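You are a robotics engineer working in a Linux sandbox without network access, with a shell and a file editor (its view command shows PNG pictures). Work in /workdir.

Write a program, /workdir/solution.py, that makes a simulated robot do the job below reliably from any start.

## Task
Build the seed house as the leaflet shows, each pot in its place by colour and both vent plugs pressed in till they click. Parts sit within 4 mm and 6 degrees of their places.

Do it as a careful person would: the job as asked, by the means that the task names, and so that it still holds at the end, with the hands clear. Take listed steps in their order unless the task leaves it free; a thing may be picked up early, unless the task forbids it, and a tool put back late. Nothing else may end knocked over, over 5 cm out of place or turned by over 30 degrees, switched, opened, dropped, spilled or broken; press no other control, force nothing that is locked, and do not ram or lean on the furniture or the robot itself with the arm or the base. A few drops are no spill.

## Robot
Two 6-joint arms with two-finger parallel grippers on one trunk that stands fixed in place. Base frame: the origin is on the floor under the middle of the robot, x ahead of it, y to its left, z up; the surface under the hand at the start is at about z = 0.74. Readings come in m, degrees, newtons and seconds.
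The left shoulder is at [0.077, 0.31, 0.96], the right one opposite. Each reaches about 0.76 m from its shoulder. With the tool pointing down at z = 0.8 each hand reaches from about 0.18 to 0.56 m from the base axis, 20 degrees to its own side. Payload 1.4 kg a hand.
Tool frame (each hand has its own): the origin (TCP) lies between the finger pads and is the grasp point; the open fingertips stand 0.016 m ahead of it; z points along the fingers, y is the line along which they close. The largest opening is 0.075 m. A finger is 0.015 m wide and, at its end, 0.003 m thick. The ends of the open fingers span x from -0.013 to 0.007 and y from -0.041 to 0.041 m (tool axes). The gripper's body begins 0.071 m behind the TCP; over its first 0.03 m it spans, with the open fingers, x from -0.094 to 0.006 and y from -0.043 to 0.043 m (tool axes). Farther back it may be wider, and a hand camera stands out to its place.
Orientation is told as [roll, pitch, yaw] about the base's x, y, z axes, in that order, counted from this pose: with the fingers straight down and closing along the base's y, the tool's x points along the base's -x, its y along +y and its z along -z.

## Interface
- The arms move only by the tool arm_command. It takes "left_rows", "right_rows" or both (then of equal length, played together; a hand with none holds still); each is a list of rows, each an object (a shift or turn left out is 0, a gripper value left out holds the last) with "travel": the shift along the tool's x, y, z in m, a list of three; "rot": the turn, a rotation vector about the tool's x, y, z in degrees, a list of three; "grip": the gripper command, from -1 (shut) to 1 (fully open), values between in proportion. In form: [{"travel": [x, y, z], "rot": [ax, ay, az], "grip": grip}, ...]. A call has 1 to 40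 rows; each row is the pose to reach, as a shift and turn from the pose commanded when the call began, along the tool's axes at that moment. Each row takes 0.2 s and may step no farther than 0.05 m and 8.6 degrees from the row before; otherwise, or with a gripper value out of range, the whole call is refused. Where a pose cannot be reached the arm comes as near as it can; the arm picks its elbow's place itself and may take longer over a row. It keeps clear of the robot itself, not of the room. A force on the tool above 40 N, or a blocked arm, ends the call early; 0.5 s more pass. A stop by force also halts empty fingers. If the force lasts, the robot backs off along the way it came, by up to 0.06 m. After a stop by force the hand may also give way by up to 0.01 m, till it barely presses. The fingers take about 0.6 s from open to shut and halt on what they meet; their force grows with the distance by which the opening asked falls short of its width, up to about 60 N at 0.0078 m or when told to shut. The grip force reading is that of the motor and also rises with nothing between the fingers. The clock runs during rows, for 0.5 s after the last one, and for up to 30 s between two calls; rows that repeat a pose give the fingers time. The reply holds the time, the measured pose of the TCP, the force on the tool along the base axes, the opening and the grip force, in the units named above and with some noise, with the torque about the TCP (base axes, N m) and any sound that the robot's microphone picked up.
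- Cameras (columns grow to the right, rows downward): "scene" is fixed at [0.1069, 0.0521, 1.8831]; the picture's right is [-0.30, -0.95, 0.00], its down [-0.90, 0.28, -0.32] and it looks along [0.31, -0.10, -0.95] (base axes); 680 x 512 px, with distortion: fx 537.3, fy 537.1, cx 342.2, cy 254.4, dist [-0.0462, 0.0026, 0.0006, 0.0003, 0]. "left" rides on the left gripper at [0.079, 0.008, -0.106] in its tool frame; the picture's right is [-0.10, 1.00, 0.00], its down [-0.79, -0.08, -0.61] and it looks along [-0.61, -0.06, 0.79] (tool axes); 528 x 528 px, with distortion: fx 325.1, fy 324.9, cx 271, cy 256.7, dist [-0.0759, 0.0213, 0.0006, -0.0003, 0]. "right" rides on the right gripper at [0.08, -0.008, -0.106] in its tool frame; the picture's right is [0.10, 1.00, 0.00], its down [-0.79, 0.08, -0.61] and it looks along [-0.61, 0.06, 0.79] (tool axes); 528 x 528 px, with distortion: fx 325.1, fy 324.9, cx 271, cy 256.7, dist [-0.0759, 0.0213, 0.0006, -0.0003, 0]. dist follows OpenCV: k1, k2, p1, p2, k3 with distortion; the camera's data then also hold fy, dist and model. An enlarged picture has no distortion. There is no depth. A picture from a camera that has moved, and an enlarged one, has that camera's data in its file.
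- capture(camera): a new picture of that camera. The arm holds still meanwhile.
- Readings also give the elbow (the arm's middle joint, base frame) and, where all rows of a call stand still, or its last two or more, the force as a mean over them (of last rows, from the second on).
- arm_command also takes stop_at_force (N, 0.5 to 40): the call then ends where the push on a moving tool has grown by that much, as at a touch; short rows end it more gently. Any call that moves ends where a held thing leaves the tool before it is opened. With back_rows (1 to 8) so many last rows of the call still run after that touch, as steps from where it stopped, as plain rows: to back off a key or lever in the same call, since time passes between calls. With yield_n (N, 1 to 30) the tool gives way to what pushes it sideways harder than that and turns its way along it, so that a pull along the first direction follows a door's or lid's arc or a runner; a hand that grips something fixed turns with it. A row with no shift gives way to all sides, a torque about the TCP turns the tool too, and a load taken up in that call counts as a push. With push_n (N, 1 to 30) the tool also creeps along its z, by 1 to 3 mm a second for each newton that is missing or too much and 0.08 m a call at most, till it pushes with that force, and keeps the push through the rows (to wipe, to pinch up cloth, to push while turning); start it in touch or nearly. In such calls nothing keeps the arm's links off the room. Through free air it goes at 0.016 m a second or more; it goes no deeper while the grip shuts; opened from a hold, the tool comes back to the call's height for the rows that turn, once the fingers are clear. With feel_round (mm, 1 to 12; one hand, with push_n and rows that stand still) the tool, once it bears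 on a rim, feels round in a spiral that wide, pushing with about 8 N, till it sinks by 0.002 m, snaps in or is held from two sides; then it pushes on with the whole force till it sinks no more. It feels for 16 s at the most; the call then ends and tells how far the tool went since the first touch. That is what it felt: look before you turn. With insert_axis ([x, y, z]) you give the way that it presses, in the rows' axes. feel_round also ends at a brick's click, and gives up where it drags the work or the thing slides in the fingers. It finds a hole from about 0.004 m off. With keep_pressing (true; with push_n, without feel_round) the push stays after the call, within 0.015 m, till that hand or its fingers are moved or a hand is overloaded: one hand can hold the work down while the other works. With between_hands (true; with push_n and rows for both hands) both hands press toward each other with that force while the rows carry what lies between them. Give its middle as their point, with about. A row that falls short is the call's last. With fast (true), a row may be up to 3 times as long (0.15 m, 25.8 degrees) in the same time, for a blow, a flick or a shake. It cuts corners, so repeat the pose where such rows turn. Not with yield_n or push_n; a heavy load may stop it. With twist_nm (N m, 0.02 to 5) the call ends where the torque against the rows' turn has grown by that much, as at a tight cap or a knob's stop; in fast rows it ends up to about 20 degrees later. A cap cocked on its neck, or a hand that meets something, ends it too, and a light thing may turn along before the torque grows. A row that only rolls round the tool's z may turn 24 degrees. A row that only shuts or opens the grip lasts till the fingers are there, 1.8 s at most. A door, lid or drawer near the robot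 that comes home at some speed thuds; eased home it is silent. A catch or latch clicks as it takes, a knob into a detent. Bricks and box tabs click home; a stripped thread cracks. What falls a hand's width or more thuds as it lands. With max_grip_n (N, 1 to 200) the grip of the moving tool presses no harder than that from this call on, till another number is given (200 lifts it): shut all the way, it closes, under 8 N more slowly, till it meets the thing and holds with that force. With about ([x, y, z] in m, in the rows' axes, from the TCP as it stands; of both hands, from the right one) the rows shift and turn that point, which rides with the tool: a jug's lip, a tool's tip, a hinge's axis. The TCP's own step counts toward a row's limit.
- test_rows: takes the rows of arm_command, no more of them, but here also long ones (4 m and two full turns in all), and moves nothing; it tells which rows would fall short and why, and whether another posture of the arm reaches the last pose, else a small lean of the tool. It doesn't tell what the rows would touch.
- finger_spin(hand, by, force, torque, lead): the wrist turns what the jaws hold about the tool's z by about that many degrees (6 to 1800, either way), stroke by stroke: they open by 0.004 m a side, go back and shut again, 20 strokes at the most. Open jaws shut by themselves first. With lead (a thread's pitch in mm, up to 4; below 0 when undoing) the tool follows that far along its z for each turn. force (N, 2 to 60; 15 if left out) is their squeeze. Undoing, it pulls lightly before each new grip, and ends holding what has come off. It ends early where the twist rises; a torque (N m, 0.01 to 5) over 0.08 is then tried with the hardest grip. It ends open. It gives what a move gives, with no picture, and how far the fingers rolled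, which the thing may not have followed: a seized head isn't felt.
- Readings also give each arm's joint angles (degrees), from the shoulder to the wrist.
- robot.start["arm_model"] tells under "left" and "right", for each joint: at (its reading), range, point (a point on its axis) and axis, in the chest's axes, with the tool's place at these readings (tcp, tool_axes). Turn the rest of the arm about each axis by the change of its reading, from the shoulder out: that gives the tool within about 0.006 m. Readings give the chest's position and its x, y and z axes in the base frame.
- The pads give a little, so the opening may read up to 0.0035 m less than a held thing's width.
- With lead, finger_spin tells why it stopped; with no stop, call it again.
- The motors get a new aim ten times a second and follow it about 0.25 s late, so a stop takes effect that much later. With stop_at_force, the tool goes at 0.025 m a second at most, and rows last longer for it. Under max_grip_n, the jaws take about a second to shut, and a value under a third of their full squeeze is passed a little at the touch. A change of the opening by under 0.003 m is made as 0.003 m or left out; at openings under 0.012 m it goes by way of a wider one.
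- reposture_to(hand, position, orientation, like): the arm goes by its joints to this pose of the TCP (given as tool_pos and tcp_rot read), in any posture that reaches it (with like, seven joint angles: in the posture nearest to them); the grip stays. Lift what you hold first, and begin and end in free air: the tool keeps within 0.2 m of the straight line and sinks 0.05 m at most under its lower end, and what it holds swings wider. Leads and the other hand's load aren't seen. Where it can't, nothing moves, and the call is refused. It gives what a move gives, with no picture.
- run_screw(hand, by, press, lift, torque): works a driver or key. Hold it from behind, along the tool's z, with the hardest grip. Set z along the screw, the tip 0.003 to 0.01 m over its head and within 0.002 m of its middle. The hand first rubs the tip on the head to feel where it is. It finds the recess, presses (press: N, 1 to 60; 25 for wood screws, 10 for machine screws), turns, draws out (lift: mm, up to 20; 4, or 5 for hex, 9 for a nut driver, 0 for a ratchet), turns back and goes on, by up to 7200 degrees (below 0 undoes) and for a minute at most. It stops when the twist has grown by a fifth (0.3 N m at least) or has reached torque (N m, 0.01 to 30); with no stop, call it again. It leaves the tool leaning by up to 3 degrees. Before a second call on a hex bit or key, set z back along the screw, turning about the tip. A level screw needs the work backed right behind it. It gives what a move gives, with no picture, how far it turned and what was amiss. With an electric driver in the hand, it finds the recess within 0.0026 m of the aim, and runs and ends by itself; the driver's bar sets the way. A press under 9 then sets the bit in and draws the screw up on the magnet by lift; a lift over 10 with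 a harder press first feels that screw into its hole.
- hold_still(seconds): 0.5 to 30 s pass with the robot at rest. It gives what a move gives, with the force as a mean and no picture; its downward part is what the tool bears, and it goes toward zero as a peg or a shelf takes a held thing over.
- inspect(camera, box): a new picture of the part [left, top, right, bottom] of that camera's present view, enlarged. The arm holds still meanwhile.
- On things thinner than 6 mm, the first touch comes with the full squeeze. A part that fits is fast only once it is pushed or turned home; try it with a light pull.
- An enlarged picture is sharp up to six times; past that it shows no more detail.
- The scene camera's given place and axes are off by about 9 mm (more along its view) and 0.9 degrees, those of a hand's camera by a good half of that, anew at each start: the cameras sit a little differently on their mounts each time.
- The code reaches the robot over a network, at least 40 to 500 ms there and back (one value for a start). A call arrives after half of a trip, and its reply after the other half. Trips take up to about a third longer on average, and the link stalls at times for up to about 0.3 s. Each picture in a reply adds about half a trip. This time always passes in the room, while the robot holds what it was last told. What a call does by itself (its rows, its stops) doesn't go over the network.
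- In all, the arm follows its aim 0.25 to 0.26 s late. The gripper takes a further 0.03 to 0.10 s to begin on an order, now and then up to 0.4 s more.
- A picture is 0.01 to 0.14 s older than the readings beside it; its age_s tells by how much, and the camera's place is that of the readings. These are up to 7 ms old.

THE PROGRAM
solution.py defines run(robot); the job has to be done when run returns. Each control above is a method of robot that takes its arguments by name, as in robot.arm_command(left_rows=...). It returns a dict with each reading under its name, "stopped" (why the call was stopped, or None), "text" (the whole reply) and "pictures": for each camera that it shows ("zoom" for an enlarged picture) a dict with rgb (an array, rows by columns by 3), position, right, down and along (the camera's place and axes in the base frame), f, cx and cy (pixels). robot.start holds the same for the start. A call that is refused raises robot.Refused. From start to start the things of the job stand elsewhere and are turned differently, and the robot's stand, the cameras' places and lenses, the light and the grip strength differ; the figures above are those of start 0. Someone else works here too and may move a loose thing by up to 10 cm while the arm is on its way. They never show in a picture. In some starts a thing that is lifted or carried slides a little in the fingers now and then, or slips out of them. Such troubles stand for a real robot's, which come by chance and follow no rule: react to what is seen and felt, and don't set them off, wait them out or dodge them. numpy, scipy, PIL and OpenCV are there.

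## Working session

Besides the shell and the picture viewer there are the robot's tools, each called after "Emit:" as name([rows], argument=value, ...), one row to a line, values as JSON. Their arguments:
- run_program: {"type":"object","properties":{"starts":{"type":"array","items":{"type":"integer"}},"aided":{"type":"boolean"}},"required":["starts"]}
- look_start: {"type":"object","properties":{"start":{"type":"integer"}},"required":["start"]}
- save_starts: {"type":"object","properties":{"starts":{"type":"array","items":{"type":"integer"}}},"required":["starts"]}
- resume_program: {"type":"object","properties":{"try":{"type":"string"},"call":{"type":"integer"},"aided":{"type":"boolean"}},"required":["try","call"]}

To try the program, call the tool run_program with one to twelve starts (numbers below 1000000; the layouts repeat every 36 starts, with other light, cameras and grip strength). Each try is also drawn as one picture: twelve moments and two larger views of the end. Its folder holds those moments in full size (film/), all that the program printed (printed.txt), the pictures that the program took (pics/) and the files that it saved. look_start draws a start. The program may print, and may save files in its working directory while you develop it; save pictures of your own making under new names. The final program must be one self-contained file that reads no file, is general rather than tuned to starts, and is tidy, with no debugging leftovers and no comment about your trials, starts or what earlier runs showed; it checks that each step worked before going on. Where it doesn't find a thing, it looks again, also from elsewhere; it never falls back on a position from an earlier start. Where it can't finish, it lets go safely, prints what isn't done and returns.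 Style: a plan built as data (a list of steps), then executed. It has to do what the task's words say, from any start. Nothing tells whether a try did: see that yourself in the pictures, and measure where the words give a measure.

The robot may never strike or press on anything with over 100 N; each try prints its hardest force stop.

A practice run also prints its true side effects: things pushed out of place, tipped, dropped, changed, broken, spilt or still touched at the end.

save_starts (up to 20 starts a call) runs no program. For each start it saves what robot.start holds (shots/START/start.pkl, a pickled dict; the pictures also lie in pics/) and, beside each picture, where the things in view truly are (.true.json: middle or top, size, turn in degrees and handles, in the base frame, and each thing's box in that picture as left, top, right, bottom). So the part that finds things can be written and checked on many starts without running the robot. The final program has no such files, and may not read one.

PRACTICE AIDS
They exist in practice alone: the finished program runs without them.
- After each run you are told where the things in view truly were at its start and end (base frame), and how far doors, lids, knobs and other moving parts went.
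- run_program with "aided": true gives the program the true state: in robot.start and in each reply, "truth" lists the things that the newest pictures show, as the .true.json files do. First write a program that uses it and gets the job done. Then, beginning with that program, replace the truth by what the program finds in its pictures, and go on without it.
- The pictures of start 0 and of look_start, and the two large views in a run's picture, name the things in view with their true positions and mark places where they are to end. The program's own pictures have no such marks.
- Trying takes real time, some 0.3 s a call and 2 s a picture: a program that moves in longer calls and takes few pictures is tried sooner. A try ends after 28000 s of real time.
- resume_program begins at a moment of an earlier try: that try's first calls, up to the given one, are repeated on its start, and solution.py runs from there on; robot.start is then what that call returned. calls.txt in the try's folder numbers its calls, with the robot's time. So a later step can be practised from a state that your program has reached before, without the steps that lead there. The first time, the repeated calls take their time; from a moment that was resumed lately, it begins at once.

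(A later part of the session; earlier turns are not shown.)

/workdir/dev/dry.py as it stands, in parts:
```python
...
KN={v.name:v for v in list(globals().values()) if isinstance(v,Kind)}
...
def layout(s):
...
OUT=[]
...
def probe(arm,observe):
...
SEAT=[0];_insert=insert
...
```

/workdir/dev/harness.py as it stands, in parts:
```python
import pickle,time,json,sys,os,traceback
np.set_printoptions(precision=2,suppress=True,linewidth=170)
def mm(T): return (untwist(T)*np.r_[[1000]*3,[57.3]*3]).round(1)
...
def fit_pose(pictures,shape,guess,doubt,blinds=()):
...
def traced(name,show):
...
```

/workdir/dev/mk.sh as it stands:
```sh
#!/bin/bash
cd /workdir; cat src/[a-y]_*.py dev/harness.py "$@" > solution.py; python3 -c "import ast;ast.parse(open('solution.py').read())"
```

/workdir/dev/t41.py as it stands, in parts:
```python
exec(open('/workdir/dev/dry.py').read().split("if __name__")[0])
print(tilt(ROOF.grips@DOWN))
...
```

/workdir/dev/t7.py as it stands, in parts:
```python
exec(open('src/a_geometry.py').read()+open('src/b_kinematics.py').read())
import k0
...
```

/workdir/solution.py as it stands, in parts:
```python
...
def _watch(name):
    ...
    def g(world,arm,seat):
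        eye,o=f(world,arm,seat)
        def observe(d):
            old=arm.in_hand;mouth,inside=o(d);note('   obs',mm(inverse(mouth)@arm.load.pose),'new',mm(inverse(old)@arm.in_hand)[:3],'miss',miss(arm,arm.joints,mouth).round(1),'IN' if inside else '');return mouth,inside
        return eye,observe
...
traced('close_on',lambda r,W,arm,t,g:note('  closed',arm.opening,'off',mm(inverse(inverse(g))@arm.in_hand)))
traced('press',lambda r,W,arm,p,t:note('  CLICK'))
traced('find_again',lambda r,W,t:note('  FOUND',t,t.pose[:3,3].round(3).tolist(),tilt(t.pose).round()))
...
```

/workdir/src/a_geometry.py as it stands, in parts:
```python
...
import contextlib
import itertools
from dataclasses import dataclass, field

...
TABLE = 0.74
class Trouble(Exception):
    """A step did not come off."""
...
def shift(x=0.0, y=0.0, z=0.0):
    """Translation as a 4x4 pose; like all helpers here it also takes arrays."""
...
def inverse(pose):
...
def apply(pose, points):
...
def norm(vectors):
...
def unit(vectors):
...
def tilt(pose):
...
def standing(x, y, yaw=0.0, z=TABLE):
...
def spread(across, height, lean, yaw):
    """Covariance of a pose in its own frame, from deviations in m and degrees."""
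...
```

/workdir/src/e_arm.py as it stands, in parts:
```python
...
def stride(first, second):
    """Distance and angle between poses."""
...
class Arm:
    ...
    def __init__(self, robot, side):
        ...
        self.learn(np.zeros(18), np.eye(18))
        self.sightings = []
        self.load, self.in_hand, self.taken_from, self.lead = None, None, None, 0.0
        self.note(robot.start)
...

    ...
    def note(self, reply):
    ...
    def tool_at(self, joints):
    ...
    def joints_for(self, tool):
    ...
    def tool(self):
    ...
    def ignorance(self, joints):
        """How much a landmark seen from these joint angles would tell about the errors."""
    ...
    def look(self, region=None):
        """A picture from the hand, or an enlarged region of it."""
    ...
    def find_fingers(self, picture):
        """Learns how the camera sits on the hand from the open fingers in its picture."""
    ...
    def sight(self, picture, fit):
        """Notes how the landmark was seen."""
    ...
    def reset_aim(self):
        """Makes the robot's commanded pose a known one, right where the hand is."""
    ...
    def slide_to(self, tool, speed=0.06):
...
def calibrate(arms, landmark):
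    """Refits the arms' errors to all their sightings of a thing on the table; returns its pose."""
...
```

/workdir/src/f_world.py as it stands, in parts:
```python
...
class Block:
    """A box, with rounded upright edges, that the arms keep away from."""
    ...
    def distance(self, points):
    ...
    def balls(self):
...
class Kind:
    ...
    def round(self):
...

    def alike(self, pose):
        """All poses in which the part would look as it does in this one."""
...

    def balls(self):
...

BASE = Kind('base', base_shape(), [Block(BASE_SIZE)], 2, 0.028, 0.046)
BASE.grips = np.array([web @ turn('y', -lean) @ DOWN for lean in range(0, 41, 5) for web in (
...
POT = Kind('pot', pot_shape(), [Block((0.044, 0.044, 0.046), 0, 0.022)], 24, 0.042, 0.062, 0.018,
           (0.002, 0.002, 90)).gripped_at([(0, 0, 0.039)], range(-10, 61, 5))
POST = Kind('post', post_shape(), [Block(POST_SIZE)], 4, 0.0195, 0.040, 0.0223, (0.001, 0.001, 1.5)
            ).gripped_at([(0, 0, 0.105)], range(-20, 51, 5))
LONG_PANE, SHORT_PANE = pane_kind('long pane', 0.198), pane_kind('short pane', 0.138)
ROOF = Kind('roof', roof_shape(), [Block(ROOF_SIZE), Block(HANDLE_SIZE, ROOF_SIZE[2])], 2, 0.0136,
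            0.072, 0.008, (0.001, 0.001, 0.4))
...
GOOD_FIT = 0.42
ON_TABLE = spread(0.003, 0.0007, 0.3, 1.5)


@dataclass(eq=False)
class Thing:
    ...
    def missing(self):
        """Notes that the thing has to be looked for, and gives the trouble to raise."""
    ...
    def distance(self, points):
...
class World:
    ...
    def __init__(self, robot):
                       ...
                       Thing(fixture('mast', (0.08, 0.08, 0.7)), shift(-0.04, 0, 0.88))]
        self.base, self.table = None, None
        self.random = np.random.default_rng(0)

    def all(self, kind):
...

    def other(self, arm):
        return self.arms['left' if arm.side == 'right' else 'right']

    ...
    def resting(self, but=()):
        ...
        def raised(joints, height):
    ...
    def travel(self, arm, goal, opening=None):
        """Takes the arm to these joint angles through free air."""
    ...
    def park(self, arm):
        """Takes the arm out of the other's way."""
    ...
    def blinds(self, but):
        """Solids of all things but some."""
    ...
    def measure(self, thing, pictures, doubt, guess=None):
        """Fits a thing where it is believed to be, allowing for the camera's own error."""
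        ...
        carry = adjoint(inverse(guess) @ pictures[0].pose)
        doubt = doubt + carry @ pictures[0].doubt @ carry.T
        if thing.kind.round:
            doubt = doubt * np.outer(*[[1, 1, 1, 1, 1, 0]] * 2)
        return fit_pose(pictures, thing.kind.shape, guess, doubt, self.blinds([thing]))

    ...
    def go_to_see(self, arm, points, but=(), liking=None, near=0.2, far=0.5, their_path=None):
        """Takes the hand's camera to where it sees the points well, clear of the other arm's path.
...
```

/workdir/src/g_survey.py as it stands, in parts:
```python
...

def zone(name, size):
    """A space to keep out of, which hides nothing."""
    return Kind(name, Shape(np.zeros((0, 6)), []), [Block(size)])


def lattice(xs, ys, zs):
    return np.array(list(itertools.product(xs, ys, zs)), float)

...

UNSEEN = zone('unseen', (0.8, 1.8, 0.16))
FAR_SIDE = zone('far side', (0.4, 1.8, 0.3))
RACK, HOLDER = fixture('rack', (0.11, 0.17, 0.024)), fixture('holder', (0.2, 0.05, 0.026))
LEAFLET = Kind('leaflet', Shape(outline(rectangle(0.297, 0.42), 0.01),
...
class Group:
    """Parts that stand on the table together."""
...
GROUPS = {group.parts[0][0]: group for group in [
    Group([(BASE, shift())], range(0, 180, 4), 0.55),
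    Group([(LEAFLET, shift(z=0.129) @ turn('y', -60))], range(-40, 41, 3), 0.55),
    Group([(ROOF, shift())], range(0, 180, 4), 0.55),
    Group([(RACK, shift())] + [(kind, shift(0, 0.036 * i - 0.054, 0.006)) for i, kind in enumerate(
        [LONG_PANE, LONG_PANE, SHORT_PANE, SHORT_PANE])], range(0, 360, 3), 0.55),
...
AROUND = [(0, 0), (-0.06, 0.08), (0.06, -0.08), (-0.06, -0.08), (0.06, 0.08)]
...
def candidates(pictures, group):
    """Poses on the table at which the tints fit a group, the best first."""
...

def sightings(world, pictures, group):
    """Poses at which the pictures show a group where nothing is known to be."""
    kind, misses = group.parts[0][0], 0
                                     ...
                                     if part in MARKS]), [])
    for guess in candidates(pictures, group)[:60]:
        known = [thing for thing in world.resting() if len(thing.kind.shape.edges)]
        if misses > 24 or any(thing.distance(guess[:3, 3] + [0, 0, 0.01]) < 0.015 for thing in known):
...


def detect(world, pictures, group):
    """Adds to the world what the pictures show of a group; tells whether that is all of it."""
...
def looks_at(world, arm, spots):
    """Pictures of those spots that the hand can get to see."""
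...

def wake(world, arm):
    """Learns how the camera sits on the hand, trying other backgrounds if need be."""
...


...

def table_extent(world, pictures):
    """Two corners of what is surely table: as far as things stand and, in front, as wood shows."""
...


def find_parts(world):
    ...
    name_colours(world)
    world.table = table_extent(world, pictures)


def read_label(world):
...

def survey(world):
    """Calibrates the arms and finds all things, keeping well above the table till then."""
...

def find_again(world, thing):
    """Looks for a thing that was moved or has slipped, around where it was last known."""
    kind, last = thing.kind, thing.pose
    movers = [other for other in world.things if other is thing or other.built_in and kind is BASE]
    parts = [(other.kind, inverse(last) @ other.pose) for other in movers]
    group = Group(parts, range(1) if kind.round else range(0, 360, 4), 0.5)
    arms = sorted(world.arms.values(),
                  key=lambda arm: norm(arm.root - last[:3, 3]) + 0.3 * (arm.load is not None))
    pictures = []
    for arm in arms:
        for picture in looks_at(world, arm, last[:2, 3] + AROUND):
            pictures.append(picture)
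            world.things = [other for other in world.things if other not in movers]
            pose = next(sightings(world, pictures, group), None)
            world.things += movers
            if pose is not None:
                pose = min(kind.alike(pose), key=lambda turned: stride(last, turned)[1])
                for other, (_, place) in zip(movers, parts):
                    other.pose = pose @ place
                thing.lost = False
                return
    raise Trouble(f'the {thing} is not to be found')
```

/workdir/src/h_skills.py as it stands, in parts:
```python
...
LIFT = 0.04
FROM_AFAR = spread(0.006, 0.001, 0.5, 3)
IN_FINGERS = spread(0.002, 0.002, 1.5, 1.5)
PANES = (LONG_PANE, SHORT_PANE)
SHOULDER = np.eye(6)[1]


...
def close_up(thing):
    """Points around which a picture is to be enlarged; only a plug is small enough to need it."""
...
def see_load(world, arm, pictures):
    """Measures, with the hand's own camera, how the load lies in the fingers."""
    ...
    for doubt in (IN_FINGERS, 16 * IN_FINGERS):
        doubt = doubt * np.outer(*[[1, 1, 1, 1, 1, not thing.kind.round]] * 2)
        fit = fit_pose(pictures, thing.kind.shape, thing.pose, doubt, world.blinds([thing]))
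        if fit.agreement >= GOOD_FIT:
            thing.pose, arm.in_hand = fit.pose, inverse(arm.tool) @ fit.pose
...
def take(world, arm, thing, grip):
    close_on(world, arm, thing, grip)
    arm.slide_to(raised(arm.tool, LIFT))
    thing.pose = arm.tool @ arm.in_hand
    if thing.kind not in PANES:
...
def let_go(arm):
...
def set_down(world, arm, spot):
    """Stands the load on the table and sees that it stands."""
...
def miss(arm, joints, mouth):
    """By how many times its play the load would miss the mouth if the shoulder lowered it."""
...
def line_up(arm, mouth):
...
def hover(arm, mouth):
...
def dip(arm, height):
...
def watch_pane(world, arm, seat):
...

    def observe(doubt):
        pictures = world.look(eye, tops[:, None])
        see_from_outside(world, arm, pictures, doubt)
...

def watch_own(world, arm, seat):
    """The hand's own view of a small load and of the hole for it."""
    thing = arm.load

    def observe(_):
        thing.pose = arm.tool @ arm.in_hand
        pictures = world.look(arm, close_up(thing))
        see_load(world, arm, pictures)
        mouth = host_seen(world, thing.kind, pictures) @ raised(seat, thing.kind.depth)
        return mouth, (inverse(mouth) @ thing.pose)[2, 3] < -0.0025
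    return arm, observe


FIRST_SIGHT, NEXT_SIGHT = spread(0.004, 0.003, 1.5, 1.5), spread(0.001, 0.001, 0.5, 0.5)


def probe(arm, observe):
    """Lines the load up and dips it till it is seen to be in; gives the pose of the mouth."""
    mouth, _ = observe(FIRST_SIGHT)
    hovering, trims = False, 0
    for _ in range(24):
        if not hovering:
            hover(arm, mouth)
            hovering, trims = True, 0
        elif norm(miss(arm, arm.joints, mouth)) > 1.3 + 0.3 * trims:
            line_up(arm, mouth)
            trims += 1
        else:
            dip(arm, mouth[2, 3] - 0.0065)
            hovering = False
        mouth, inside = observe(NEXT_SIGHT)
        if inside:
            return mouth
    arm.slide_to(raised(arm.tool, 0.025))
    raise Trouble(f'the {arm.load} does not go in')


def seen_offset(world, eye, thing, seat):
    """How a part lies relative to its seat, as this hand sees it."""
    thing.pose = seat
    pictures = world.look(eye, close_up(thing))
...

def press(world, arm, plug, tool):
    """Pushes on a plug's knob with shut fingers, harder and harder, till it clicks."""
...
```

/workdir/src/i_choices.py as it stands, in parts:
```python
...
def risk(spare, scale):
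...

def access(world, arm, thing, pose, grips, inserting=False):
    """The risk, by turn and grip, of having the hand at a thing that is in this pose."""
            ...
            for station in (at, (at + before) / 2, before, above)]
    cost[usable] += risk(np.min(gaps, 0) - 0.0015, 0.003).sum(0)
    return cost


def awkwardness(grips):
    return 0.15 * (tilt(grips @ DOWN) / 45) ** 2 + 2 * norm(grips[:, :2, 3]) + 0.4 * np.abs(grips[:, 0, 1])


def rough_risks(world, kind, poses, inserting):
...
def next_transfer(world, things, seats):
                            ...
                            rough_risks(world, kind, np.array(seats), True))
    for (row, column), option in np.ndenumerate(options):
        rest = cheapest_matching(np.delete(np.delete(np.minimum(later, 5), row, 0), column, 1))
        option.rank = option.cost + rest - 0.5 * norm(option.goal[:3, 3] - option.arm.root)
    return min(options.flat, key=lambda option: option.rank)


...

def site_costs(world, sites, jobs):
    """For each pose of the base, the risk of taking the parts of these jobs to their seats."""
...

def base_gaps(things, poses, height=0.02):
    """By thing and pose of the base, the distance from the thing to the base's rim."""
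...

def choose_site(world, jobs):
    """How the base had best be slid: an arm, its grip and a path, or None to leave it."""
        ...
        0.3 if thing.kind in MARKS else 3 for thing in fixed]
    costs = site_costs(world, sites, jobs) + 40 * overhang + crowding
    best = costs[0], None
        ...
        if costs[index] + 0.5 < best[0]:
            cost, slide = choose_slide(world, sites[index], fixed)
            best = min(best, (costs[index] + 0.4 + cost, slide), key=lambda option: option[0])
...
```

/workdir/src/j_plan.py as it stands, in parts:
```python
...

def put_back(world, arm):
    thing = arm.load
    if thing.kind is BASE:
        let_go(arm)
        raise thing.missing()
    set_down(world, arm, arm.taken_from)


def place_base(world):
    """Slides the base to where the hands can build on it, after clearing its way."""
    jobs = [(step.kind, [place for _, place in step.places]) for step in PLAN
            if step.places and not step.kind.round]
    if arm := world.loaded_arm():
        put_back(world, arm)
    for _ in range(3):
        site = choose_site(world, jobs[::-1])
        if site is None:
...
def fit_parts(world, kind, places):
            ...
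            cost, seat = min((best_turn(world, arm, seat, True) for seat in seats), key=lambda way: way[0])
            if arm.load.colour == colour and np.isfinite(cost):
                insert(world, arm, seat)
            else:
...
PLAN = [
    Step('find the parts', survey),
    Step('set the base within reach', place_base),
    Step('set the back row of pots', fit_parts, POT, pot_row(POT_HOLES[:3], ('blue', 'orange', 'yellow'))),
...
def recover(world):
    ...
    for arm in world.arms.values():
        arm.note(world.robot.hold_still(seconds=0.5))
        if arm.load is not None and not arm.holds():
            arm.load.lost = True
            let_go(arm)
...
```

```bash
cd /workdir; cp -r src src_v4; python3 - <<'E'
import re
def sub(path,old,new,count=1):
    s=open(path).read();assert s.count(old)>=1,(path,old);open(path,'w').write(s.replace(old,new) if count==0 else s.replace(old,new,count))
h='src/h_skills.py'
sub(h,"""IN_FINGERS = spread(0.002, 0.002, 1.5, 1.5)
""","""IN_FINGERS = spread(0.002, 0.002, 1.5, 1.5)
FIRST_SIGHT = spread(0.004, 0.003, 1.5, 1.5)
NEXT_SIGHT = spread(0.001, 0.001, 0.5, 0.5)
""")
sub(h,"""FIRST_SIGHT, NEXT_SIGHT = spread(0.004, 0.003, 1.5, 1.5), spread(0.001, 0.001, 0.5, 0.5)


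""","")
sub(h,"FROM_AFAR = spread(0.006, 0.001, 0.5, 3)\n","")
sub('src/f_world.py',"ON_TABLE = spread(0.003, 0.0007, 0.3, 1.5)\n","ON_TABLE = spread(0.003, 0.0007, 0.3, 1.5)\nFROM_AFAR = spread(0.006, 0.001, 0.5, 3)\n")
sub(h,"""    arm.slide_to(raised(arm.tool, LIFT))
""","""    on_house = thing.pose[2, 3] > TABLE + 0.02
    arm.slide_to(raised(arm.tool, thing.kind.depth + 0.02 if on_house else LIFT))
""")
s=open(h).read()
a=s.index("def watch_own(");b=s.index("def press(")
s=s[:a]+'''def watch_own(world, arm, seat):
    """The hand's own view of a small load and of the hole for it.

    This view tells the hole's distance badly, so the height at which the load is held up corrects it.
    """
    thing, felt = arm.load, 0.0

    def observe(_, touch_above=np.inf):
        nonlocal felt
        thing.pose = arm.tool @ arm.in_hand
        pictures = world.look(arm, close_up(thing))
        see_load(world, arm, pictures)
        mouth = host_seen(world, thing.kind, pictures) @ raised(seat, thing.kind.depth)
        height = (inverse(mouth) @ thing.pose)[2, 3]
        if height - felt > touch_above:
            felt = height + 0.0004
        ray = pictures[0].pose[:3, 3] - mouth[:3, 3]
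        return shift(*ray * felt / ray[2]) @ mouth, height - felt < -0.0025
    return arm, observe


def push_home(arm, mouth):
    """Lowers a load that has entered; tells whether it went all the way."""
    home = mouth @ shift(z=-arm.load.kind.depth - 0.001) @ inverse(arm.in_hand)
    arm.slide_to(home, 0.04)
    return (arm.tool - home)[2, 3] < 0.012


def work_in(arm, observe):
    """Lines the load up and dips it till it is seen to enter, then lowers it into its seat."""
    mouth, _ = observe(FIRST_SIGHT)
    trims = None
    for _ in range(24):
        if trims is None:
            hover(arm, mouth)
            trims = 0
        elif norm(miss(arm, arm.joints, mouth)) > 1.3 + 0.3 * trims:
            line_up(arm, mouth)
            trims += 1
        else:
            dip(arm, mouth[2, 3] - 0.0065)
            trims = None
        mouth, inside = observe(NEXT_SIGHT, 0.0008 if trims is None else np.inf)
        if inside and push_home(arm, mouth):
            return
        if inside:
            mouth, _ = observe(FIRST_SIGHT, -0.008)
            arm.slide_to(raised(mouth, 0.012) @ inverse(arm.in_hand), 0.04)
            trims = None
    arm.slide_to(raised(arm.tool, 0.025))
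    raise Trouble(f'the {arm.load} does not go in')


def seen_offset(world, eye, thing, seat):
    """How a part lies relative to its seat as this hand sees it, or None if it does not see it."""
    thing.pose = seat
    pictures = world.look(eye, close_up(thing))
    seat = host_seen(world, thing.kind, pictures) @ seat
    for doubt in (spread(0.001, 0.003, 1.5, 1.5), spread(0.005, 0.008, 6, 4)):
        fit = fit_pose(pictures, thing.kind.shape, seat, thing.kind.doubt(doubt), world.blinds([thing]))
        if fit.agreement >= GOOD_FIT:
            return inverse(seat) @ fit.pose
    return None


def check_seated(world, eye, thing, seat):
    """Sees that a part sits in its seat; two more looks from aside settle a doubtful first one."""
    points, offset = apply(seat, thing.kind.balls()[:, :3]), None
    for around in (None, 0.0, 1.0):
        with contextlib.suppress(Trouble):
            if around is not None:
                before = unit(points.mean(0) - (eye.tool @ eye.mount)[:3, 3])
                world.go_to_see(eye, points, [thing], near=0.25, liking=lambda _, towards: (
                    -6 * np.abs(towards[:, 2] + 0.6) - 6 * around * towards @ before))
            seen = seen_offset(world, eye, thing, seat)
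            offset = offset if seen is None else seen
            if seen is not None and norm(seen[:2, 3]) < 0.003 and seen[2, 3] < 0.004 and tilt(seen) < 5:
                thing.pose, thing.built_in = seat, True
                return
    if offset is None:
        raise thing.missing()
    thing.pose = seat @ offset
    raise Trouble(f'the {thing} does not sit in its place')


def insert(world, arm, seat):
    """Sets the load into its seat, lets go and sees that it sits there."""
    thing, kind = arm.load, arm.load.kind
    world.park(world.other(arm))
    world.travel(arm, arm.joints_for(raised(seat, kind.depth + 0.02) @ inverse(arm.in_hand)))
    watch = watch_pane if kind in PANES else watch_roof if kind is ROOF else watch_own
    eye, observe = watch(world, arm, seat)
    work_in(arm, observe)
    let_go(arm)
    check_seated(world, eye, thing, seat)


'''+s[b:]
s=s.replace("    def observe(doubt):\n","    def observe(doubt, _=None):\n")
s=s.replace("""        doubt = doubt * np.outer(*[[1, 1, 1, 1, 1, not thing.kind.round]] * 2)
        fit = fit_pose(pictures, thing.kind.shape, thing.pose, doubt, world.blinds([thing]))
""","""        fit = fit_pose(pictures, thing.kind.shape, thing.pose, thing.kind.doubt(doubt),
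                       world.blinds([thing]))
""")
open(h,'w').write(s)

f='src/f_world.py'
sub(f,'''    def alike(self, pose):''','''    def doubt(self, covariance):
        """The covariance without a turn that would not show."""
        kept = [1, 1, 1, 1, 1, not self.round]
        return covariance * np.outer(kept, kept)

    def alike(self, pose):''')
sub(f,"""        doubt = doubt + carry @ pictures[0].doubt @ carry.T
        if thing.kind.round:
            doubt = doubt * np.outer(*[[1, 1, 1, 1, 1, 0]] * 2)
""","""        doubt = thing.kind.doubt(doubt + carry @ pictures[0].doubt @ carry.T)
""")
sub(f,"""        self.base, self.table = None, None
""","""        self.things += [Thing(UNSEEN, standing(0.55, 0.1)), Thing(FAR_SIDE, standing(0.78, 0.1))]
        self.base, self.table = None, None
""")
sub(f,"""BASE = Kind('base',""",'''def zone(name, size):
    """A space to keep out of, which hides nothing."""
    return Kind(name, Shape(np.zeros((0, 6)), []), [Block(size)])


UNSEEN, FAR_SIDE = zone('unseen', (0.8, 1.8, 0.16)), zone('far side', (0.4, 1.8, 0.3))
BASE = Kind('base',''')
g='src/g_survey.py'
sub(g,'''def zone(name, size):
    """A space to keep out of, which hides nothing."""
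    return Kind(name, Shape(np.zeros((0, 6)), []), [Block(size)])


''','')
sub(g,"""UNSEEN = zone('unseen', (0.8, 1.8, 0.16))
FAR_SIDE = zone('far side', (0.4, 1.8, 0.3))
""","")
s=open(g).read()
a=s.index("def survey(")
s=s[:a]+'''def find_again(world, thing):
    """Looks for a thing where it was last known and around there, from one place after another."""
    kind, last = thing.kind, thing.pose
    movers = [other for other in world.things if other is thing or other.built_in and kind is BASE]
    parts = [(other.kind, inverse(last) @ other.pose) for other in movers]
    group = Group(parts, range(1) if kind.round else range(0, 360, 4), 0.6)
    arms = sorted(world.arms.values(),
                  key=lambda arm: norm(arm.root - last[:3, 3]) + 0.3 * (arm.load is not None))
    pictures = []
    for arm in arms:
        for picture in looks_at(world, arm, last[:2, 3] + AROUND):
            pictures.append(picture)
            fit = world.measure(thing, [picture], FROM_AFAR)
            pose = fit.pose if fit.agreement > 0.6 and fit.points > 30 else None
            if pose is None and (kind.round or kind in (BASE, ROOF)):
                world.things = [other for other in world.things if other not in movers]
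                pose = next(sightings(world, pictures, group, last), None)
                world.things += movers
            if pose is not None:
                pose = min(kind.alike(pose), key=lambda turned: stride(last, turned)[1])
                for other, (_, place) in zip(movers, parts):
                    other.pose = pose @ place
                thing.lost = False
                return
    raise Trouble(f'the {thing} is not to be found')


'''
s=s.replace('''def sightings(world, pictures, group):
    """Poses at which the pictures show a group where nothing is known to be."""''','''def sightings(world, pictures, group, near=None):
    """Poses at which the pictures show a group where nothing is known to be."""''')
s=s.replace('''    for guess in candidates(pictures, group)[:60]:
''','''    guesses = [guess for guess in candidates(pictures, group)
               if near is None or norm((guess - near)[:2, 3]) < 0.13 + 0.02 * len(pictures)]
    for guess in guesses[:60]:
''')
a=s.index("def wake(");b=s.index("def table_extent(")
s=s[:a]+'''def wake(world):
    """Learns how each camera sits on its hand, trying other backgrounds if need be."""
    for arm in world.arms.values():
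        arm.reset_aim()
        for _ in range(6):
            if arm.find_fingers(arm.look()):
                break
            world.travel(arm, arm.joints - [6 * SIDE[arm.side], 0, 0, 5, 0, 0])
        else:
            raise Trouble(f'the {arm.side} camera does not show the fingers')


def find_base(world):
    for arm in reversed(world.arms.values()):
        for picture in looks_at(world, arm, np.add((0.42, 0.03), AROUND)):
            if detect(world, [picture], GROUPS[BASE]):
                world.base = world.all(BASE)[0]
                return
    raise Trouble('the base is not to be found')


def sight_base(world, arm):
    """Looks at the base from where the arm's errors are least known, and refits them."""
    base = world.base
    points = apply(base.pose, rectangle(0.22, 0.16, z=BASE_SIZE[2]))
    for _ in range(4):
        world.go_to_see(arm, points, [base], near=0.2, far=0.42,
                        liking=lambda joints, towards: arm.ignorance(joints) - 3 * towards[:, 2])
        pictures = world.look(arm)
        fit = world.measure(base, pictures, spread(0.008, 0.002, 0.3, 2))
        if fit.agreement > 0.6:
            arm.sight(pictures[0], fit)
            base.pose = calibrate([arm for arm in world.arms.values() if arm.sightings], fit.pose)
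            return
    raise base.missing()


def learn_errors(world):
    for arm in world.arms.values():
        arm.sightings = []
    for arm in reversed(world.arms.values()):
        world.park(world.other(arm))
        for _ in range(6):
            sight_base(world, arm)


'''+s[b:]
s=s.replace("""    world.table = table_extent(world, pictures)
""","""    world.table = table_extent(world, pictures)
    world.things = [thing for thing in world.things if thing.kind not in (UNSEEN, FAR_SIDE)]
""")
open(g,'w').write(s)

e='src/e_arm.py'
sub(e,"        self.sightings = []\n","        self.sightings, self.setbacks = [], []\n")

i='src/i_choices.py'
sub(i,'''def access(world, arm, thing, pose, grips, inserting=False):''','''def obstruction(world, thing, pose, eyes):
    """The share of a thing's height that pots and posts hide from each of these eyes."""
    height = thing.kind.blocks[0].size[2]
    points = apply(pose, lattice([0], [0], np.linspace(0.3, 1, 4) * height))
    rays = points + np.linspace(0.1, 0.7, 9)[:, None, None, None] * (eyes[:, None] - points)
    return np.any([other.distance(rays) < 0.002 for other in world.resting([thing])
                   if other.kind in (POT, POST)], (0, 1)).mean(-1)


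def mistrust(arm, tools):
    """A cost for tool poses like those in which this arm has had trouble."""
    strides = [stride(setback, tools) for setback in arm.setbacks]
    return sum(0.6 * np.exp(-(far / 0.1) ** 4 - (angle / 25) ** 2) for far, angle in strides)


def access(world, arm, thing, pose, grips, inserting=False):''')
sub(i,"""    cost[usable] += risk(np.min(gaps, 0) - 0.0015, 0.003).sum(0)
    return cost
""","""    cost[usable] += risk(np.min(gaps, 0) - 0.0015, 0.003).sum(0)
    if usable.any():
        cost[usable] += mistrust(arm, arm.tool_at(at))
        if not inserting:
            eyes = (arm.tool_at(before) @ arm.mount)[:, :3, 3]
            cost[usable] += 0.8 * obstruction(world, thing, pose, eyes) ** 2
    return cost
""")
sub(i,"""    for (row, column), option in np.ndenumerate(options):
        rest = cheapest_matching(np.delete(np.delete(np.minimum(later, 5), row, 0), column, 1))
        option.rank = option.cost + rest - 0.5 * norm(option.goal[:3, 3] - option.arm.root)
    return min(options.flat, key=lambda option: option.rank)
""","""    ranks = [option.cost - 0.5 * norm(option.goal[:3, 3] - option.arm.root)
             + cheapest_matching(np.delete(np.delete(np.minimum(later, 5), row, 0), column, 1))
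             for (row, column), option in np.ndenumerate(options)]
    return options.flat[np.argmin(ranks)]
""")

j='src/j_plan.py'
sub(j,'''def put_back(world, arm):
    thing = arm.load
    if thing.kind is BASE:
        let_go(arm)
        raise thing.missing()
    set_down(world, arm, arm.taken_from)
''','''def put_back(world, arm):
    """Frees a hand: a pane goes back into its rack, another part onto the bare table."""
    thing = arm.load
    if thing.kind is BASE:
        let_go(arm)
        raise thing.missing()
    spot = arm.taken_from
    if thing.kind not in PANES:
        spots, costs = free_spots(world, thing)
        costs += reach(arm, thing.kind, spots, inverse(arm.in_hand)[None], False)[1].min((1, 2))
        cost, best = min((best_turn(world, arm, spots[index], False) for index in np.argsort(costs)[:8]),
                         key=lambda way: way[0], default=(np.inf, None))
        spot = best if np.isfinite(cost) else spot
    set_down(world, arm, spot)
''')
sub(j,"""            if arm.load.colour == colour and np.isfinite(cost):
""","""            if arm.load.colour == colour and cost < (np.inf if kind in (*PANES, ROOF) else 1.5):
""")
sub(j,"""    Step('find the parts', survey),
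""","""    Step('learn how the cameras sit', wake),
    Step('find the base', find_base),
    Step("learn the arms' errors", learn_errors),
    Step('find the parts', find_parts),
    Step("find the base's front", read_label),
""")
sub(j,"""        arm.note(world.robot.hold_still(seconds=0.5))
""","""        arm.note(world.robot.hold_still(seconds=0.5))
        arm.setbacks.append(arm.tool)
""")
E
cat > dev/full.py <<'E'
E
python3 - <<'E'
s=open('/workdir/dev/harness.py').read()
s=s.replace("def observe(d):\n            old=arm.in_hand;mouth,inside=o(d);","def observe(*d):\n            old=arm.in_hand;mouth,inside=o(*d);")
s=s.replace("traced('press'","traced('push_home',lambda r,arm,m:note('   home',r,mm(inverse(m@shift(z=-arm.load.kind.depth))@arm.tool@arm.in_hand)))\ntraced('press'")
open('/workdir/dev/harness.py','w').write(s)
E
git status 2>/dev/null | head -1; cat src_v4/../dev/full.py; cat dev/dry.py | head -70; cat dev/dryall.sh
```

```text
exec(open('/workdir/dev/lib.py').read())
KN={v.name:v for v in list(globals().values()) if isinstance(v,Kind)}
class FakeRobot:
    def __init__(s,n): s.start=pickle.load(open(f'/workdir/shots/{n%36}/start.pkl','rb'))
def layout(s):
    W=World(FakeRobot(s));rng=np.random.default_rng(s)
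    if s>=24:
        st=pickle.load(open(f'runs/032_start{s}/survey.pkl','rb'));T=[(t['kind'],t['pose']) for t in st['things'][2:]]
    else: T=pickle.load(open(f'dev/found{s}.pkl','rb'))
    W.things+=[Thing(KN[n],p) for n,p in T];W.base=W.all(BASE)[0]
    for p,c in zip(W.all(POT),rng.permutation(2*list(HUES))): p.colour=str(c)
    points = np.vstack([apply(thing.pose, thing.kind.balls()[:, :3]) for thing in W.things if thing.kind in GROUPS and thing.kind is not LEAFLET])
    W.table = points[:, :2].min(0), points[:, :2].max(0)
    if s<24:
        E=pickle.load(open('dev/edges2.pkl','rb'));W.table[0][0]=E[s]
    else: W.table[0][0]=min(W.table[0][0],np.nanmin(pickle.load(open('dev/layouts.pkl','rb'))[s][1]))
    if s==12: W.things.remove(min(W.all(POT),key=lambda p:p.pose[1,3]));W.things.append(Thing(POT,standing(.3,.22),0,[c for c in HUES if sum(p.colour==c for p in W.all(POT))<2][0]))
    return W
OUT=[]
def send(self,aims,opening=None):
    aims=np.array(aims);r=joint_room(aims).min()
    if r<0: OUT.append(f'LIMIT{r:.0f}')
    self.aim=aims[-1];self.read=aims[-1].copy();self.reply={'heard':'snap'}
    if opening is not None: self.opening=opening
    if self.load: self.load.pose=self.tool@self.in_hand
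Arm.send=send;Arm.leading=lambda self,j:self.readings_for(j);Arm.holds=lambda self:True
World.look=lambda *a,**k:[None]
def see(*a): return 0
def see_load(*a): pass
def hue(*a): return 0
def name_colours(*a): pass
def seen_offset(world,eye,thing,seat): thing.pose=seat;return np.eye(4)
def probe(arm,observe):
    m=raised(SEAT[0],arm.load.kind.depth);arm.slide_to(m@inverse(arm.in_hand));return m
SEAT=[0];_insert=insert
def insert(world,arm,seat): SEAT[0]=seat;_insert(world,arm,seat)
_carry=carry
def carry(world,t):
    if t.arm: OUT.append(f"{t.thing.kind.name[:2]}{t.arm.side[0].upper()}{t.cost:.1f}/{tilt(t.grip@DOWN):.0f}")
    if len(OUT)>40: raise Trouble('loop')
    _carry(world,t)
_sd=set_down
def set_down(*a): OUT[-1]+='>T';_sd(*a)
_sb=slide_base
def slide_base(world,arm,grip,path):
    OUT.append(f"BASE{arm.side[0].upper()}({path[0,0,3]:.2f},{path[0,1,3]:.2f},{heading(path[0]):.0f})>({path[-1,0,3]:.2f},{path[-1,1,3]:.2f},{heading(path[-1]):.0f})");_sb(world,arm,grip,path)
_st=station
def station(world,eye,seat,points,but,liking):
    _st(world,eye,seat,points,but,liking);e=(eye.tool@eye.mount)[:3,3];d=points.mean(0)-e
    OUT[-1]+=f"[{norm(d):.2f},{abs(unit(d)@seat[:3,1]):.1f},{hidden(e,points,world.blinds([world.other(eye).load,*but])+world.other(eye).solids()).mean():.1f}]"
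if __name__=='__main__':
  for s in map(int,sys.argv[1:]):
    W=layout(s);OUT.clear();t0=time.time()
    for step in PLAN[1:]:
        try: step.carry_out(W)
        except (Trouble,IndexError) as t:
            OUT.append(f'!!!{step.text[-12:]}: {t}')
            if not isinstance(t,IndexError): break
        if step is PLAN[1]: OUT.append('t%.0f'%(time.time()-t0))
    print(s,*OUT,'t%.0f'%(time.time()-t0),flush=True)
#!/bin/bash
cd /workdir; export OMP_NUM_THREADS=1 OPENBLAS_NUM_THREADS=1
echo "$@" | tr ' ' '\n' | timeout 560 xargs -P2 -n3 python3 dev/dry.py 2>&1 | sort -n | sed -E 's/ p[ol][LR]0\.[0-5]\/[0-9]+ / /g;s/ p[ol][LR]0\.[0-5]\/[0-9]+ / /g;s/ p[ol][LR]0\.[0-5]\/[0-9]+ / /g;s/\[0.[0-9]+,0.[0-9],0.[012]\]//g'
```

```bash
cd /workdir; wc -l dev/harness.py; tail -3 dev/harness.py; python3 - <<'E'
s=open('/workdir/runs/033_start0/solution.py').read()
h=open('/workdir/dev/harness.py').read()
i=s.index('import pickle,time,json,sys,os,traceback')
rest=s[i:]
print(rest.startswith(h),len(h),len(rest))
f=rest[len(h):]
f=f.replace("def observe(d):\n            old=arm.in_hand;mouth,inside=o(d);","def observe(*d):\n            old=arm.in_hand;mouth,inside=o(*d);")
f=f.replace("traced('press'","traced('push_home',lambda r,arm,m:note('   home',r,mm(inverse(m@shift(z=-arm.load.kind.depth))@arm.tool@arm.in_hand)))\ntraced('press'")
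open('/workdir/dev/full.py','w').write(f)
d=open('/workdir/dev/dry.py').read()
d=d.replace("W.things+=[Thing(KN[n],p)","W.things=W.things[:2]+[Thing(KN[n],p)").replace("def probe(arm,observe):\n    m=raised(SEAT[0],arm.load.kind.depth);arm.slide_to(m@inverse(arm.in_hand));return m","def work_in(arm,observe):\n    m=raised(SEAT[0],arm.load.kind.depth);arm.slide_to(m@inverse(arm.in_hand));push_home(arm,m)").replace("PLAN[1:]","PLAN[5:]").replace("PLAN[1]","PLAN[5]")
open('/workdir/dev/dry.py','w').write(d)
E
head -5 dev/full.py; dev/mk.sh dev/full.py; dev/dryall.sh 7 20 15 3 9 28
```

```text
44 dev/harness.py
    def g(*a,**k):
        r=f(*a,**k);show(r,*a,**k);return r
    globals()[name]=g
True 2658 4535
def _watch(name):
    f=globals()[name]
    def g(world,arm,seat):
        eye,o=f(world,arm,seat)
        def observe(*d):
3 BASER(0.52,0.07,4)>(0.35,-0.06,90) t8 poR0.0/10 loR0.1/30 loR0.1/25 shR0.1/30 shR0.1/25 roL0.1/20 t16
7 t5 poR0.0/15 loR0.3/45 loR0.1/20 shR0.2/40 shR0.0/15 roL0.1/30 plL0.7/50 t14
9 BASEL(0.42,0.09,92)>(0.35,0.02,70) t15 poR0.0/20 loR0.1/25 loR0.0/20 shR0.1/20 shLinf/25 !!!ort panes in: no hand can take the part to its place t21
15 BASEL(0.54,0.06,175)>(0.40,0.02,180) t4 poR0.0/20 loR0.1/20 loR0.2/40 shR0.1/20 shR1.2/45 roL0.5/25 t12
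20 BASEL(0.46,0.09,-2)>(0.37,0.08,10) t8 poR0.0/15 loR0.1/20 loL0.2/40 shL0.1/30 shR0.1/20 roL0.5/35 t17
28 poL0.0/0>T BASEL(0.50,0.05,-98)>(0.34,0.04,-90) t14 poR0.0/15 loR0.1/35 loR0.1/15 shR0.1/15 shL0.1/35 roL0.1/20 t23
```

```bash
cd /workdir; cat > /tmp/a.py <<'E'
__name__='x'
exec(open('/workdir/dev/dry.py').read())
_nt=next_transfer
def next_transfer(world,things,seats):
    if things[0].kind is SHORT_PANE:
        k=SHORT_PANE
        for arm in world.arms.values():
            for t in things:
                c=access(world,arm,t,t.pose,k.grips);r=reach(arm,k,t.pose,k.grips,False)[1];print(arm.side,'take',t.pose[:2,3],c.min().round(2),np.isfinite(c).sum(),r.min().round(2),np.isfinite(r).sum(),np.unique(tilt(k.grips@DOWN)[np.isfinite(c).any(0)].round()))
            for s in seats:
                c=access(world,arm,things[0],s,k.grips,True);r=reach(arm,k,s,k.grips,True)[1];print(arm.side,'seat',s[:2,3],c.min().round(2),np.isfinite(c).sum(),r.min().round(2),np.isfinite(r).sum(),np.unique(tilt(k.grips@DOWN)[np.isfinite(c).any(0)].round()))
    return _nt(world,things,seats)
W=layout(9)
for step in PLAN[5:]:
    try: step.carry_out(W)
    except Trouble as t: print(t);break
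print(OUT)
E
python3 /tmp/a.py; cat dev/top.py | head -30
```

```text
left take [ 0.529 -0.115] inf 0 0.16 1 []
left take [ 0.528 -0.079] inf 0 0.01 12 []
left seat [ 0.314 -0.079] 0.01 41 0.01 47 [10. 15. 20. 25. 30. 35. 40. 45.]
left seat [0.386 0.119] 0.0 66 0.0 66 [ 0.  5. 10. 15. 20. 25. 30. 35. 40. 45.]
right take [ 0.529 -0.115] 0.02 34 0.0 53 [ 5. 10. 15. 20. 25. 30. 35.]
right take [ 0.528 -0.079] 0.02 29 0.0 48 [10. 15. 20. 25. 30. 35.]
right seat [ 0.314 -0.079] 0.02 112 0.02 131 [ 0.  5. 10. 15. 20. 25. 30. 35. 40. 45.]
right seat [0.386 0.119] inf 0 inf 0 []
left take [ 0.528 -0.079] inf 0 0.01 12 []
left seat [0.386 0.119] 0.0 66 0.0 66 [ 0.  5. 10. 15. 20. 25. 30. 35. 40. 45.]
right take [ 0.528 -0.079] 0.0 29 0.0 48 [10. 15. 20. 25. 30. 35.]
right seat [0.386 0.119] inf 0 inf 0 []
no hand can take the part to its place
['BASEL(0.42,0.09,92)>(0.35,0.02,70)', 'poL0.2/0', 'poL0.2/0', 'poL0.2/0', 'poL0.3/0', 'poL0.3/0', 'poL0.2/0', 'poR0.1/30', 'poR0.0/20', 'poR0.0/10', 'poR0.0/15', 'loR0.1/25[0.38,0.4,0.0]', 'loR0.0/20[0.23,0.1,0.0]', 'shR0.1/20[0.32,0.2,0.0]', 'shLinf/25']
exec(open('/workdir/dev/dry.py').read().split("if __name__")[0])
def topview(W,txt='',extra=()):
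    im=np.full((400,660,3),255,'u1');px=lambda p:np.int32(np.c_[(0.76-p[:,1])*500,(0.88-p[:,0])*500])
    cv2.polylines(im,[px(np.array([W.table[0],[W.table[0][0],W.table[1][1]],W.table[1],[W.table[1][0],W.table[0][1]]]))],1,(200,200,200))
    for t in W.things[2:]+list(extra):
        b=t.kind.blocks[0];pts=apply(t.pose,circle(b.rounding)[:,:3] if b.rounding else rectangle(*b.size[:2]))
        cv2.polylines(im,[px(pts)],1,{'base':(0,160,0),'plug':(255,0,0),'pot':(0,0,255)}.get(t.kind.name,(0,0,0)),1,cv2.LINE_AA)
    for h in SIDE: cv2.circle(im,px(np.array([[.08,.3*SIDE[h]]]))[0],5,(0,0,0))
    cv2.putText(im,txt,(5,20),0,.6,(0,0,0),2);return im
if __name__=='__main__':
    A=pickle.load(open('dev/layouts.pkl','rb'));ims=[]
    for s in map(int,sys.argv[1:]):
        W=layout(s);ims.append(topview(W,f'{s} near {W.table[0][0]:.2f} edge {np.nanmin(A[s][1]):.2f}'))
    save(ims,'a',2)
    print([(s,round(layout(s).table[0][0]-np.nanmin(A[s][1]),2)) for s in range(36)])
```

```bash
cd /workdir; python3 - <<'E'
i='src/i_choices.py'
s=open(i).read()
a=s.index("def site_costs(");b=s.index("def base_gaps(")
s=s[:a]+'''def rough_site_costs(world, sites, jobs):
    """For each pose of the base, roughly the risk of taking the parts of these jobs to their seats."""
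    total = np.zeros(len(sites))
    for kind, places in reversed(jobs):
        live = np.flatnonzero(np.isfinite(total))
        taking = np.array([[access(world, arm, thing, thing.pose, kind.grips).min(0)
                            for thing in world.all(kind)] for arm in world.arms.values()])
        costs = [rough_transfers(kind, taking, rough_risks(world, kind, sites[live] @ place, True))
                 for place in places]
        total[live] += cheapest_matching(np.stack(costs, 1))
    return total


def site_cost(world, site, jobs):
    """The same for one pose, with the growing house in the hands' way."""
    future, total = copy.copy(world), 0.0
    future.things = [thing for thing in world.things if thing is not world.base] + [Thing(BASE, site)]
    for kind, places in jobs:
        options = transfers(future, future.all(kind), site @ places, True)
        total += cheapest_matching(np.array([[option.cost for option in row] for row in options]))
        future.things = future.resting(future.all(kind)) + [Thing(kind, site @ place) for place in places]
    return total


'''+s[b:]
a=s.index("    costs = site_costs(world")
s=s[:a]+'''    nuisance = 40 * overhang + crowding
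    world = copy.copy(world)
    loose, world.things = world.things, fixed + [world.base]
    costs = rough_site_costs(world, sites, jobs) + nuisance
    best, checked = (site_cost(world, sites[0], jobs) + nuisance[0], None), 0
    for index in np.argsort(costs)[:150]:
        if costs[index] + 0.5 < best[0] and (checked < 5 or best[0] > costs[index] + 2):
            cost, slide = choose_slide(world, sites[index], fixed, loose)
            if costs[index] + 0.4 + cost < best[0]:
                cost += site_cost(world, sites[index], jobs) + nuisance[index] + 0.4
                best, checked = min(best, (cost, slide), key=lambda option: option[0]), checked + 1
    return best[1]


'''
# keep it plain: a view of the world without the small loose things
s=s.replace('''    world = copy.copy(world)
    loose, world.things = world.things, fixed + [world.base]
    costs = rough_site_costs(world, sites, jobs) + nuisance
    best, checked = (site_cost(world, sites[0], jobs) + nuisance[0], None), 0''','''    costs = rough_site_costs(world.with_only(fixed), sites, jobs) + nuisance
    best, checked = (site_cost(world.with_only(fixed), sites[0], jobs) + nuisance[0], None), 0''')
s=s.replace("choose_slide(world, sites[index], fixed, loose)","choose_slide(world, sites[index], fixed)").replace("cost += site_cost(world, sites[index], jobs)","cost += site_cost(world.with_only(fixed), sites[index], jobs)")
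s=s.replace('''    future, total = copy.copy(world), 0.0
    future.things = [thing for thing in world.things if thing is not world.base] + [Thing(BASE, site)]
''','''    world, total = world.with_only(world.things + [Thing(BASE, site)]), 0.0
''').replace("transfers(future, future.all(kind)","transfers(world, world.all(kind)").replace("future.things = future.resting(future.all(kind))","world.things = world.resting(world.all(kind))")
open(i,'w').write(s)
def sub(path,old,new):
    s=open(path).read();assert s.count(old)>=1,(path,old);open(path,'w').write(s.replace(old,new,1))
sub('src/a_geometry.py',"import itertools\n","import copy\nimport itertools\n")
sub('src/f_world.py',"    def other(self, arm):",'''    def with_only(self, things):
        """A world to plan in that has these things in it."""
        world = copy.copy(self)
        world.things = things
        return world

    def other(self, arm):''')
sub('src/j_plan.py',"choose_site(world, jobs[::-1])","choose_site(world, jobs)")
sub('src/g_survey.py',"""                world.things = [other for other in world.things if other not in movers]
                pose = next(sightings(world, pictures, group, last), None)
                world.things += movers
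""","""                pose = next(sightings(world.with_only(world.resting(movers)), pictures, group, last), None)
""")
E
dev/dryall.sh $(seq 0 35)
```

```text
0 poL0.0/0>T BASER(0.50,-0.01,17)>(0.35,-0.04,-0) t18 poR0.0/10 loR0.1/25 loR0.0/15 shR0.2/35 shR0.0/15 roL0.2/15 t27
1 poL0.0/0>T poL0.0/15>T BASEL(0.46,0.05,91)>(0.32,0.06,90) t19 poR0.0/20 loR0.1/35 loR0.1/20 shR0.1/15 shL0.2/35 roL0.0/10[0.47,0.6,0.4] t27
2 poL0.0/0>T BASEL(0.49,0.03,87)>(0.35,0.04,80) t18 poR0.0/20 loR0.1/30 loR0.1/20 shR0.1/15 shL0.1/35 roL0.1/10 t27
3 BASER(0.52,0.07,4)>(0.35,-0.06,90) t9 poR0.0/10 loR0.1/30 loR0.1/25 shR0.1/30 shR0.1/25 roL0.1/20 t17
4 BASEL(0.41,0.04,98)>(0.35,0.04,80) t15 poR0.1/35 loR0.1/30 loR0.1/20 shR0.1/15 shL0.1/30 roL0.0/10[0.47,0.5,0.4] t24
5 BASER(0.47,0.00,90)>(0.35,-0.04,0) t15 poR0.0/10 loR0.1/25 loR0.0/15 shR0.2/35 shR0.0/15 roL0.1/20 t23
6 BASEL(0.44,0.01,90)>(0.34,-0.02,100) t11 poR0.0/10 loR0.2/30 loR0.1/15 shR0.1/30 shR0.0/15 roL0.1/15 t19
7 t7 poR0.0/15 loR0.3/45 loR0.1/20 shR0.2/40 shR0.0/15 roL0.1/30 plL0.7/50 t16
8 BASEL(0.43,0.07,-1)>(0.38,0.06,20) t9 poR0.1/30 loR0.2/35 loR0.1/20 shL0.1/30 shR0.1/20 roL0.1/10 t17
9 poL0.0/0>T BASEL(0.42,0.09,92)>(0.31,-0.06,90) t17 poR0.0/10 loR0.1/20 loR0.0/15 shR0.1/25 shR0.0/15 roL0.0/15 !!! the roof on: the right arm finds no place to look from t23
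10 poR0.0/0>T BASER(0.50,-0.07,10)>(0.35,-0.06,-0) t20 poR0.0/10 loR0.1/25 loR0.0/15 shR0.2/35 shR0.0/15 roL0.1/20 !!! the roof on: the right arm finds no place to look from t27
11 poL0.0/0>T BASEL(0.51,0.09,92)>(0.37,0.08,90) t10 poR0.3/50 loR0.1/25 loR0.3/45 shR0.1/20 shL0.1/35 roL0.1/15 t17
12 t5 poR0.0/15 loR0.2/35 loR0.0/15 shR0.2/40 shR0.0/15 roL0.1/15 t14
13 t4 poR0.0/5 loR0.2/40 loR0.1/20 shR0.1/20 shL0.2/25 roL0.0/15 t11
14 BASEL(0.43,-0.01,96)>(0.37,-0.00,90) t12 poR0.0/15 loR0.2/35 loR0.1/15 shR0.2/40 shR0.0/15 roL0.1/20 t21
15 BASEL(0.54,0.06,175)>(0.40,0.02,180) t5 poR0.0/20 loR0.1/20 loR0.2/40 shR0.1/20 shR1.2/45 roL0.5/25 t13
16 BASEL(0.50,-0.01,164)>(0.35,-0.04,180) t13 poR0.0/10 loR0.1/25 loR0.0/15 shR0.2/35 shR0.0/15 roL0.1/20 t22
17 BASER(0.31,-0.03,-0)>(0.35,-0.04,0) t14 poR0.0/10 loR0.1/25 loR0.0/15 shR0.2/35 shR0.0/15 roL0.1/15 t23
18 poL0.0/0>T BASEL(0.49,0.14,91)>(0.32,0.14,90) t10 poR0.1/35 loR0.1/25 loL0.2/35 shR0.1/25 shL0.0/20 roL0.1/35 t19
19 poL0.0/5>T BASEL(0.44,0.16,9)>(0.32,0.14,-0) t8 poR0.1/25 loR0.1/30 loL0.1/20 shR0.1/25 shL0.1/25 roL0.5/25 t16
20 BASEL(0.46,0.09,-2)>(0.37,0.08,20) t10 poR0.0/15 loR0.1/25 loR0.2/40 shL0.1/25 shR0.1/20 roL0.5/35 t19
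21 BASER(0.28,0.04,10)>(0.31,0.06,90) t12 poR0.0/20 loR0.1/30 loR0.0/15 shR0.1/15 shL0.1/30 roL0.0/5 t20
22 BASEL(0.47,0.09,4)>(0.38,0.06,20) t10 poR0.1/30 loR0.2/35 loR0.1/20 shL0.1/30 shR0.1/20 roL0.5/20 t18
23 poR0.0/5>T BASER(0.51,-0.02,90)>(0.37,-0.04,90) t10 poR0.0/10 loR0.1/30 loR0.0/15 shR0.1/30 shR0.0/15 roL0.1/20[0.34,0.9,0.5] t19
24 poL0.0/0>T BASEL(0.50,0.15,92)>(0.38,0.16,100) t17 poR0.2/30 loL0.1/25 loL0.1/15 shL0.1/20 shL0.0/10 roL0.0/10 t25
25 t4 poR0.1/30 loR0.1/25 loL0.3/45 shR0.1/25 shL0.2/35 roL0.0/10 t14
26 poR0.0/20>T poL0.0/0>T BASEL(0.47,0.04,-95)>(0.32,0.04,-90) t16 poR0.1/35 loR0.1/30 loR0.0/15 shR0.1/15 shL0.1/35 roL0.0/10 t24
27 poR0.0/10>T poL0.0/5>T BASER(0.55,-0.06,-92)>(0.34,-0.08,-80) t24 poR0.0/10 loR0.1/30 loR0.1/15 shR0.1/20 shR0.0/10 roL0.0/20 !!! the roof on: the right arm finds no place to look from t31
28 poL0.0/0>T BASEL(0.50,0.05,-98)>(0.34,0.04,-90) t12 poR0.0/15 loR0.1/35 loR0.1/15 shR0.1/15 shL0.1/35 roL0.1/20 t21
29 t5 poR0.0/10 loR0.2/40 loR0.1/20 shR0.1/15 shR0.4/45 roL0.1/15 plL0.6/50 t15
30 BASER(0.42,-0.00,-93)>(0.37,-0.00,-100) t17 poR0.1/35 loR0.1/30 loR0.0/15 shR0.1/15 shL0.2/45 roL0.1/15 !!! the roof on: the right arm finds no place to look from t24
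31 t7 poL0.6/5 loR0.1/25 loR0.0/15 shR0.6/45 shR0.0/15 roL0.1/25 t16
32 BASEL(0.46,0.10,-89)>(0.31,-0.04,-90) t12 poR0.0/10 loR0.1/20 loR0.0/15 shR0.1/25 shR0.0/15 roL0.1/15 !!! the roof on: the right arm finds no place to look from t19
33 poL0.0/0>T BASEL(0.41,0.10,-90)>(0.31,0.08,-90) t13 poR0.1/40 loR0.1/35 loR0.1/20 shR0.1/15 shL0.1/25 roL0.0/5 t21
34 poR0.0/0>T BASEL(0.46,-0.00,-90)>(0.32,-0.00,-90) t18 poR0.0/10 loR0.1/25 loR0.0/15 shR0.2/35 shR0.0/15 roL0.0/10 t26
35 BASEL(0.49,-0.01,164)>(0.35,-0.04,180) t18 poR0.0/10 loR0.1/25 loR0.0/15 shR0.2/35 shR0.0/15 roL0.1/20 t27
```

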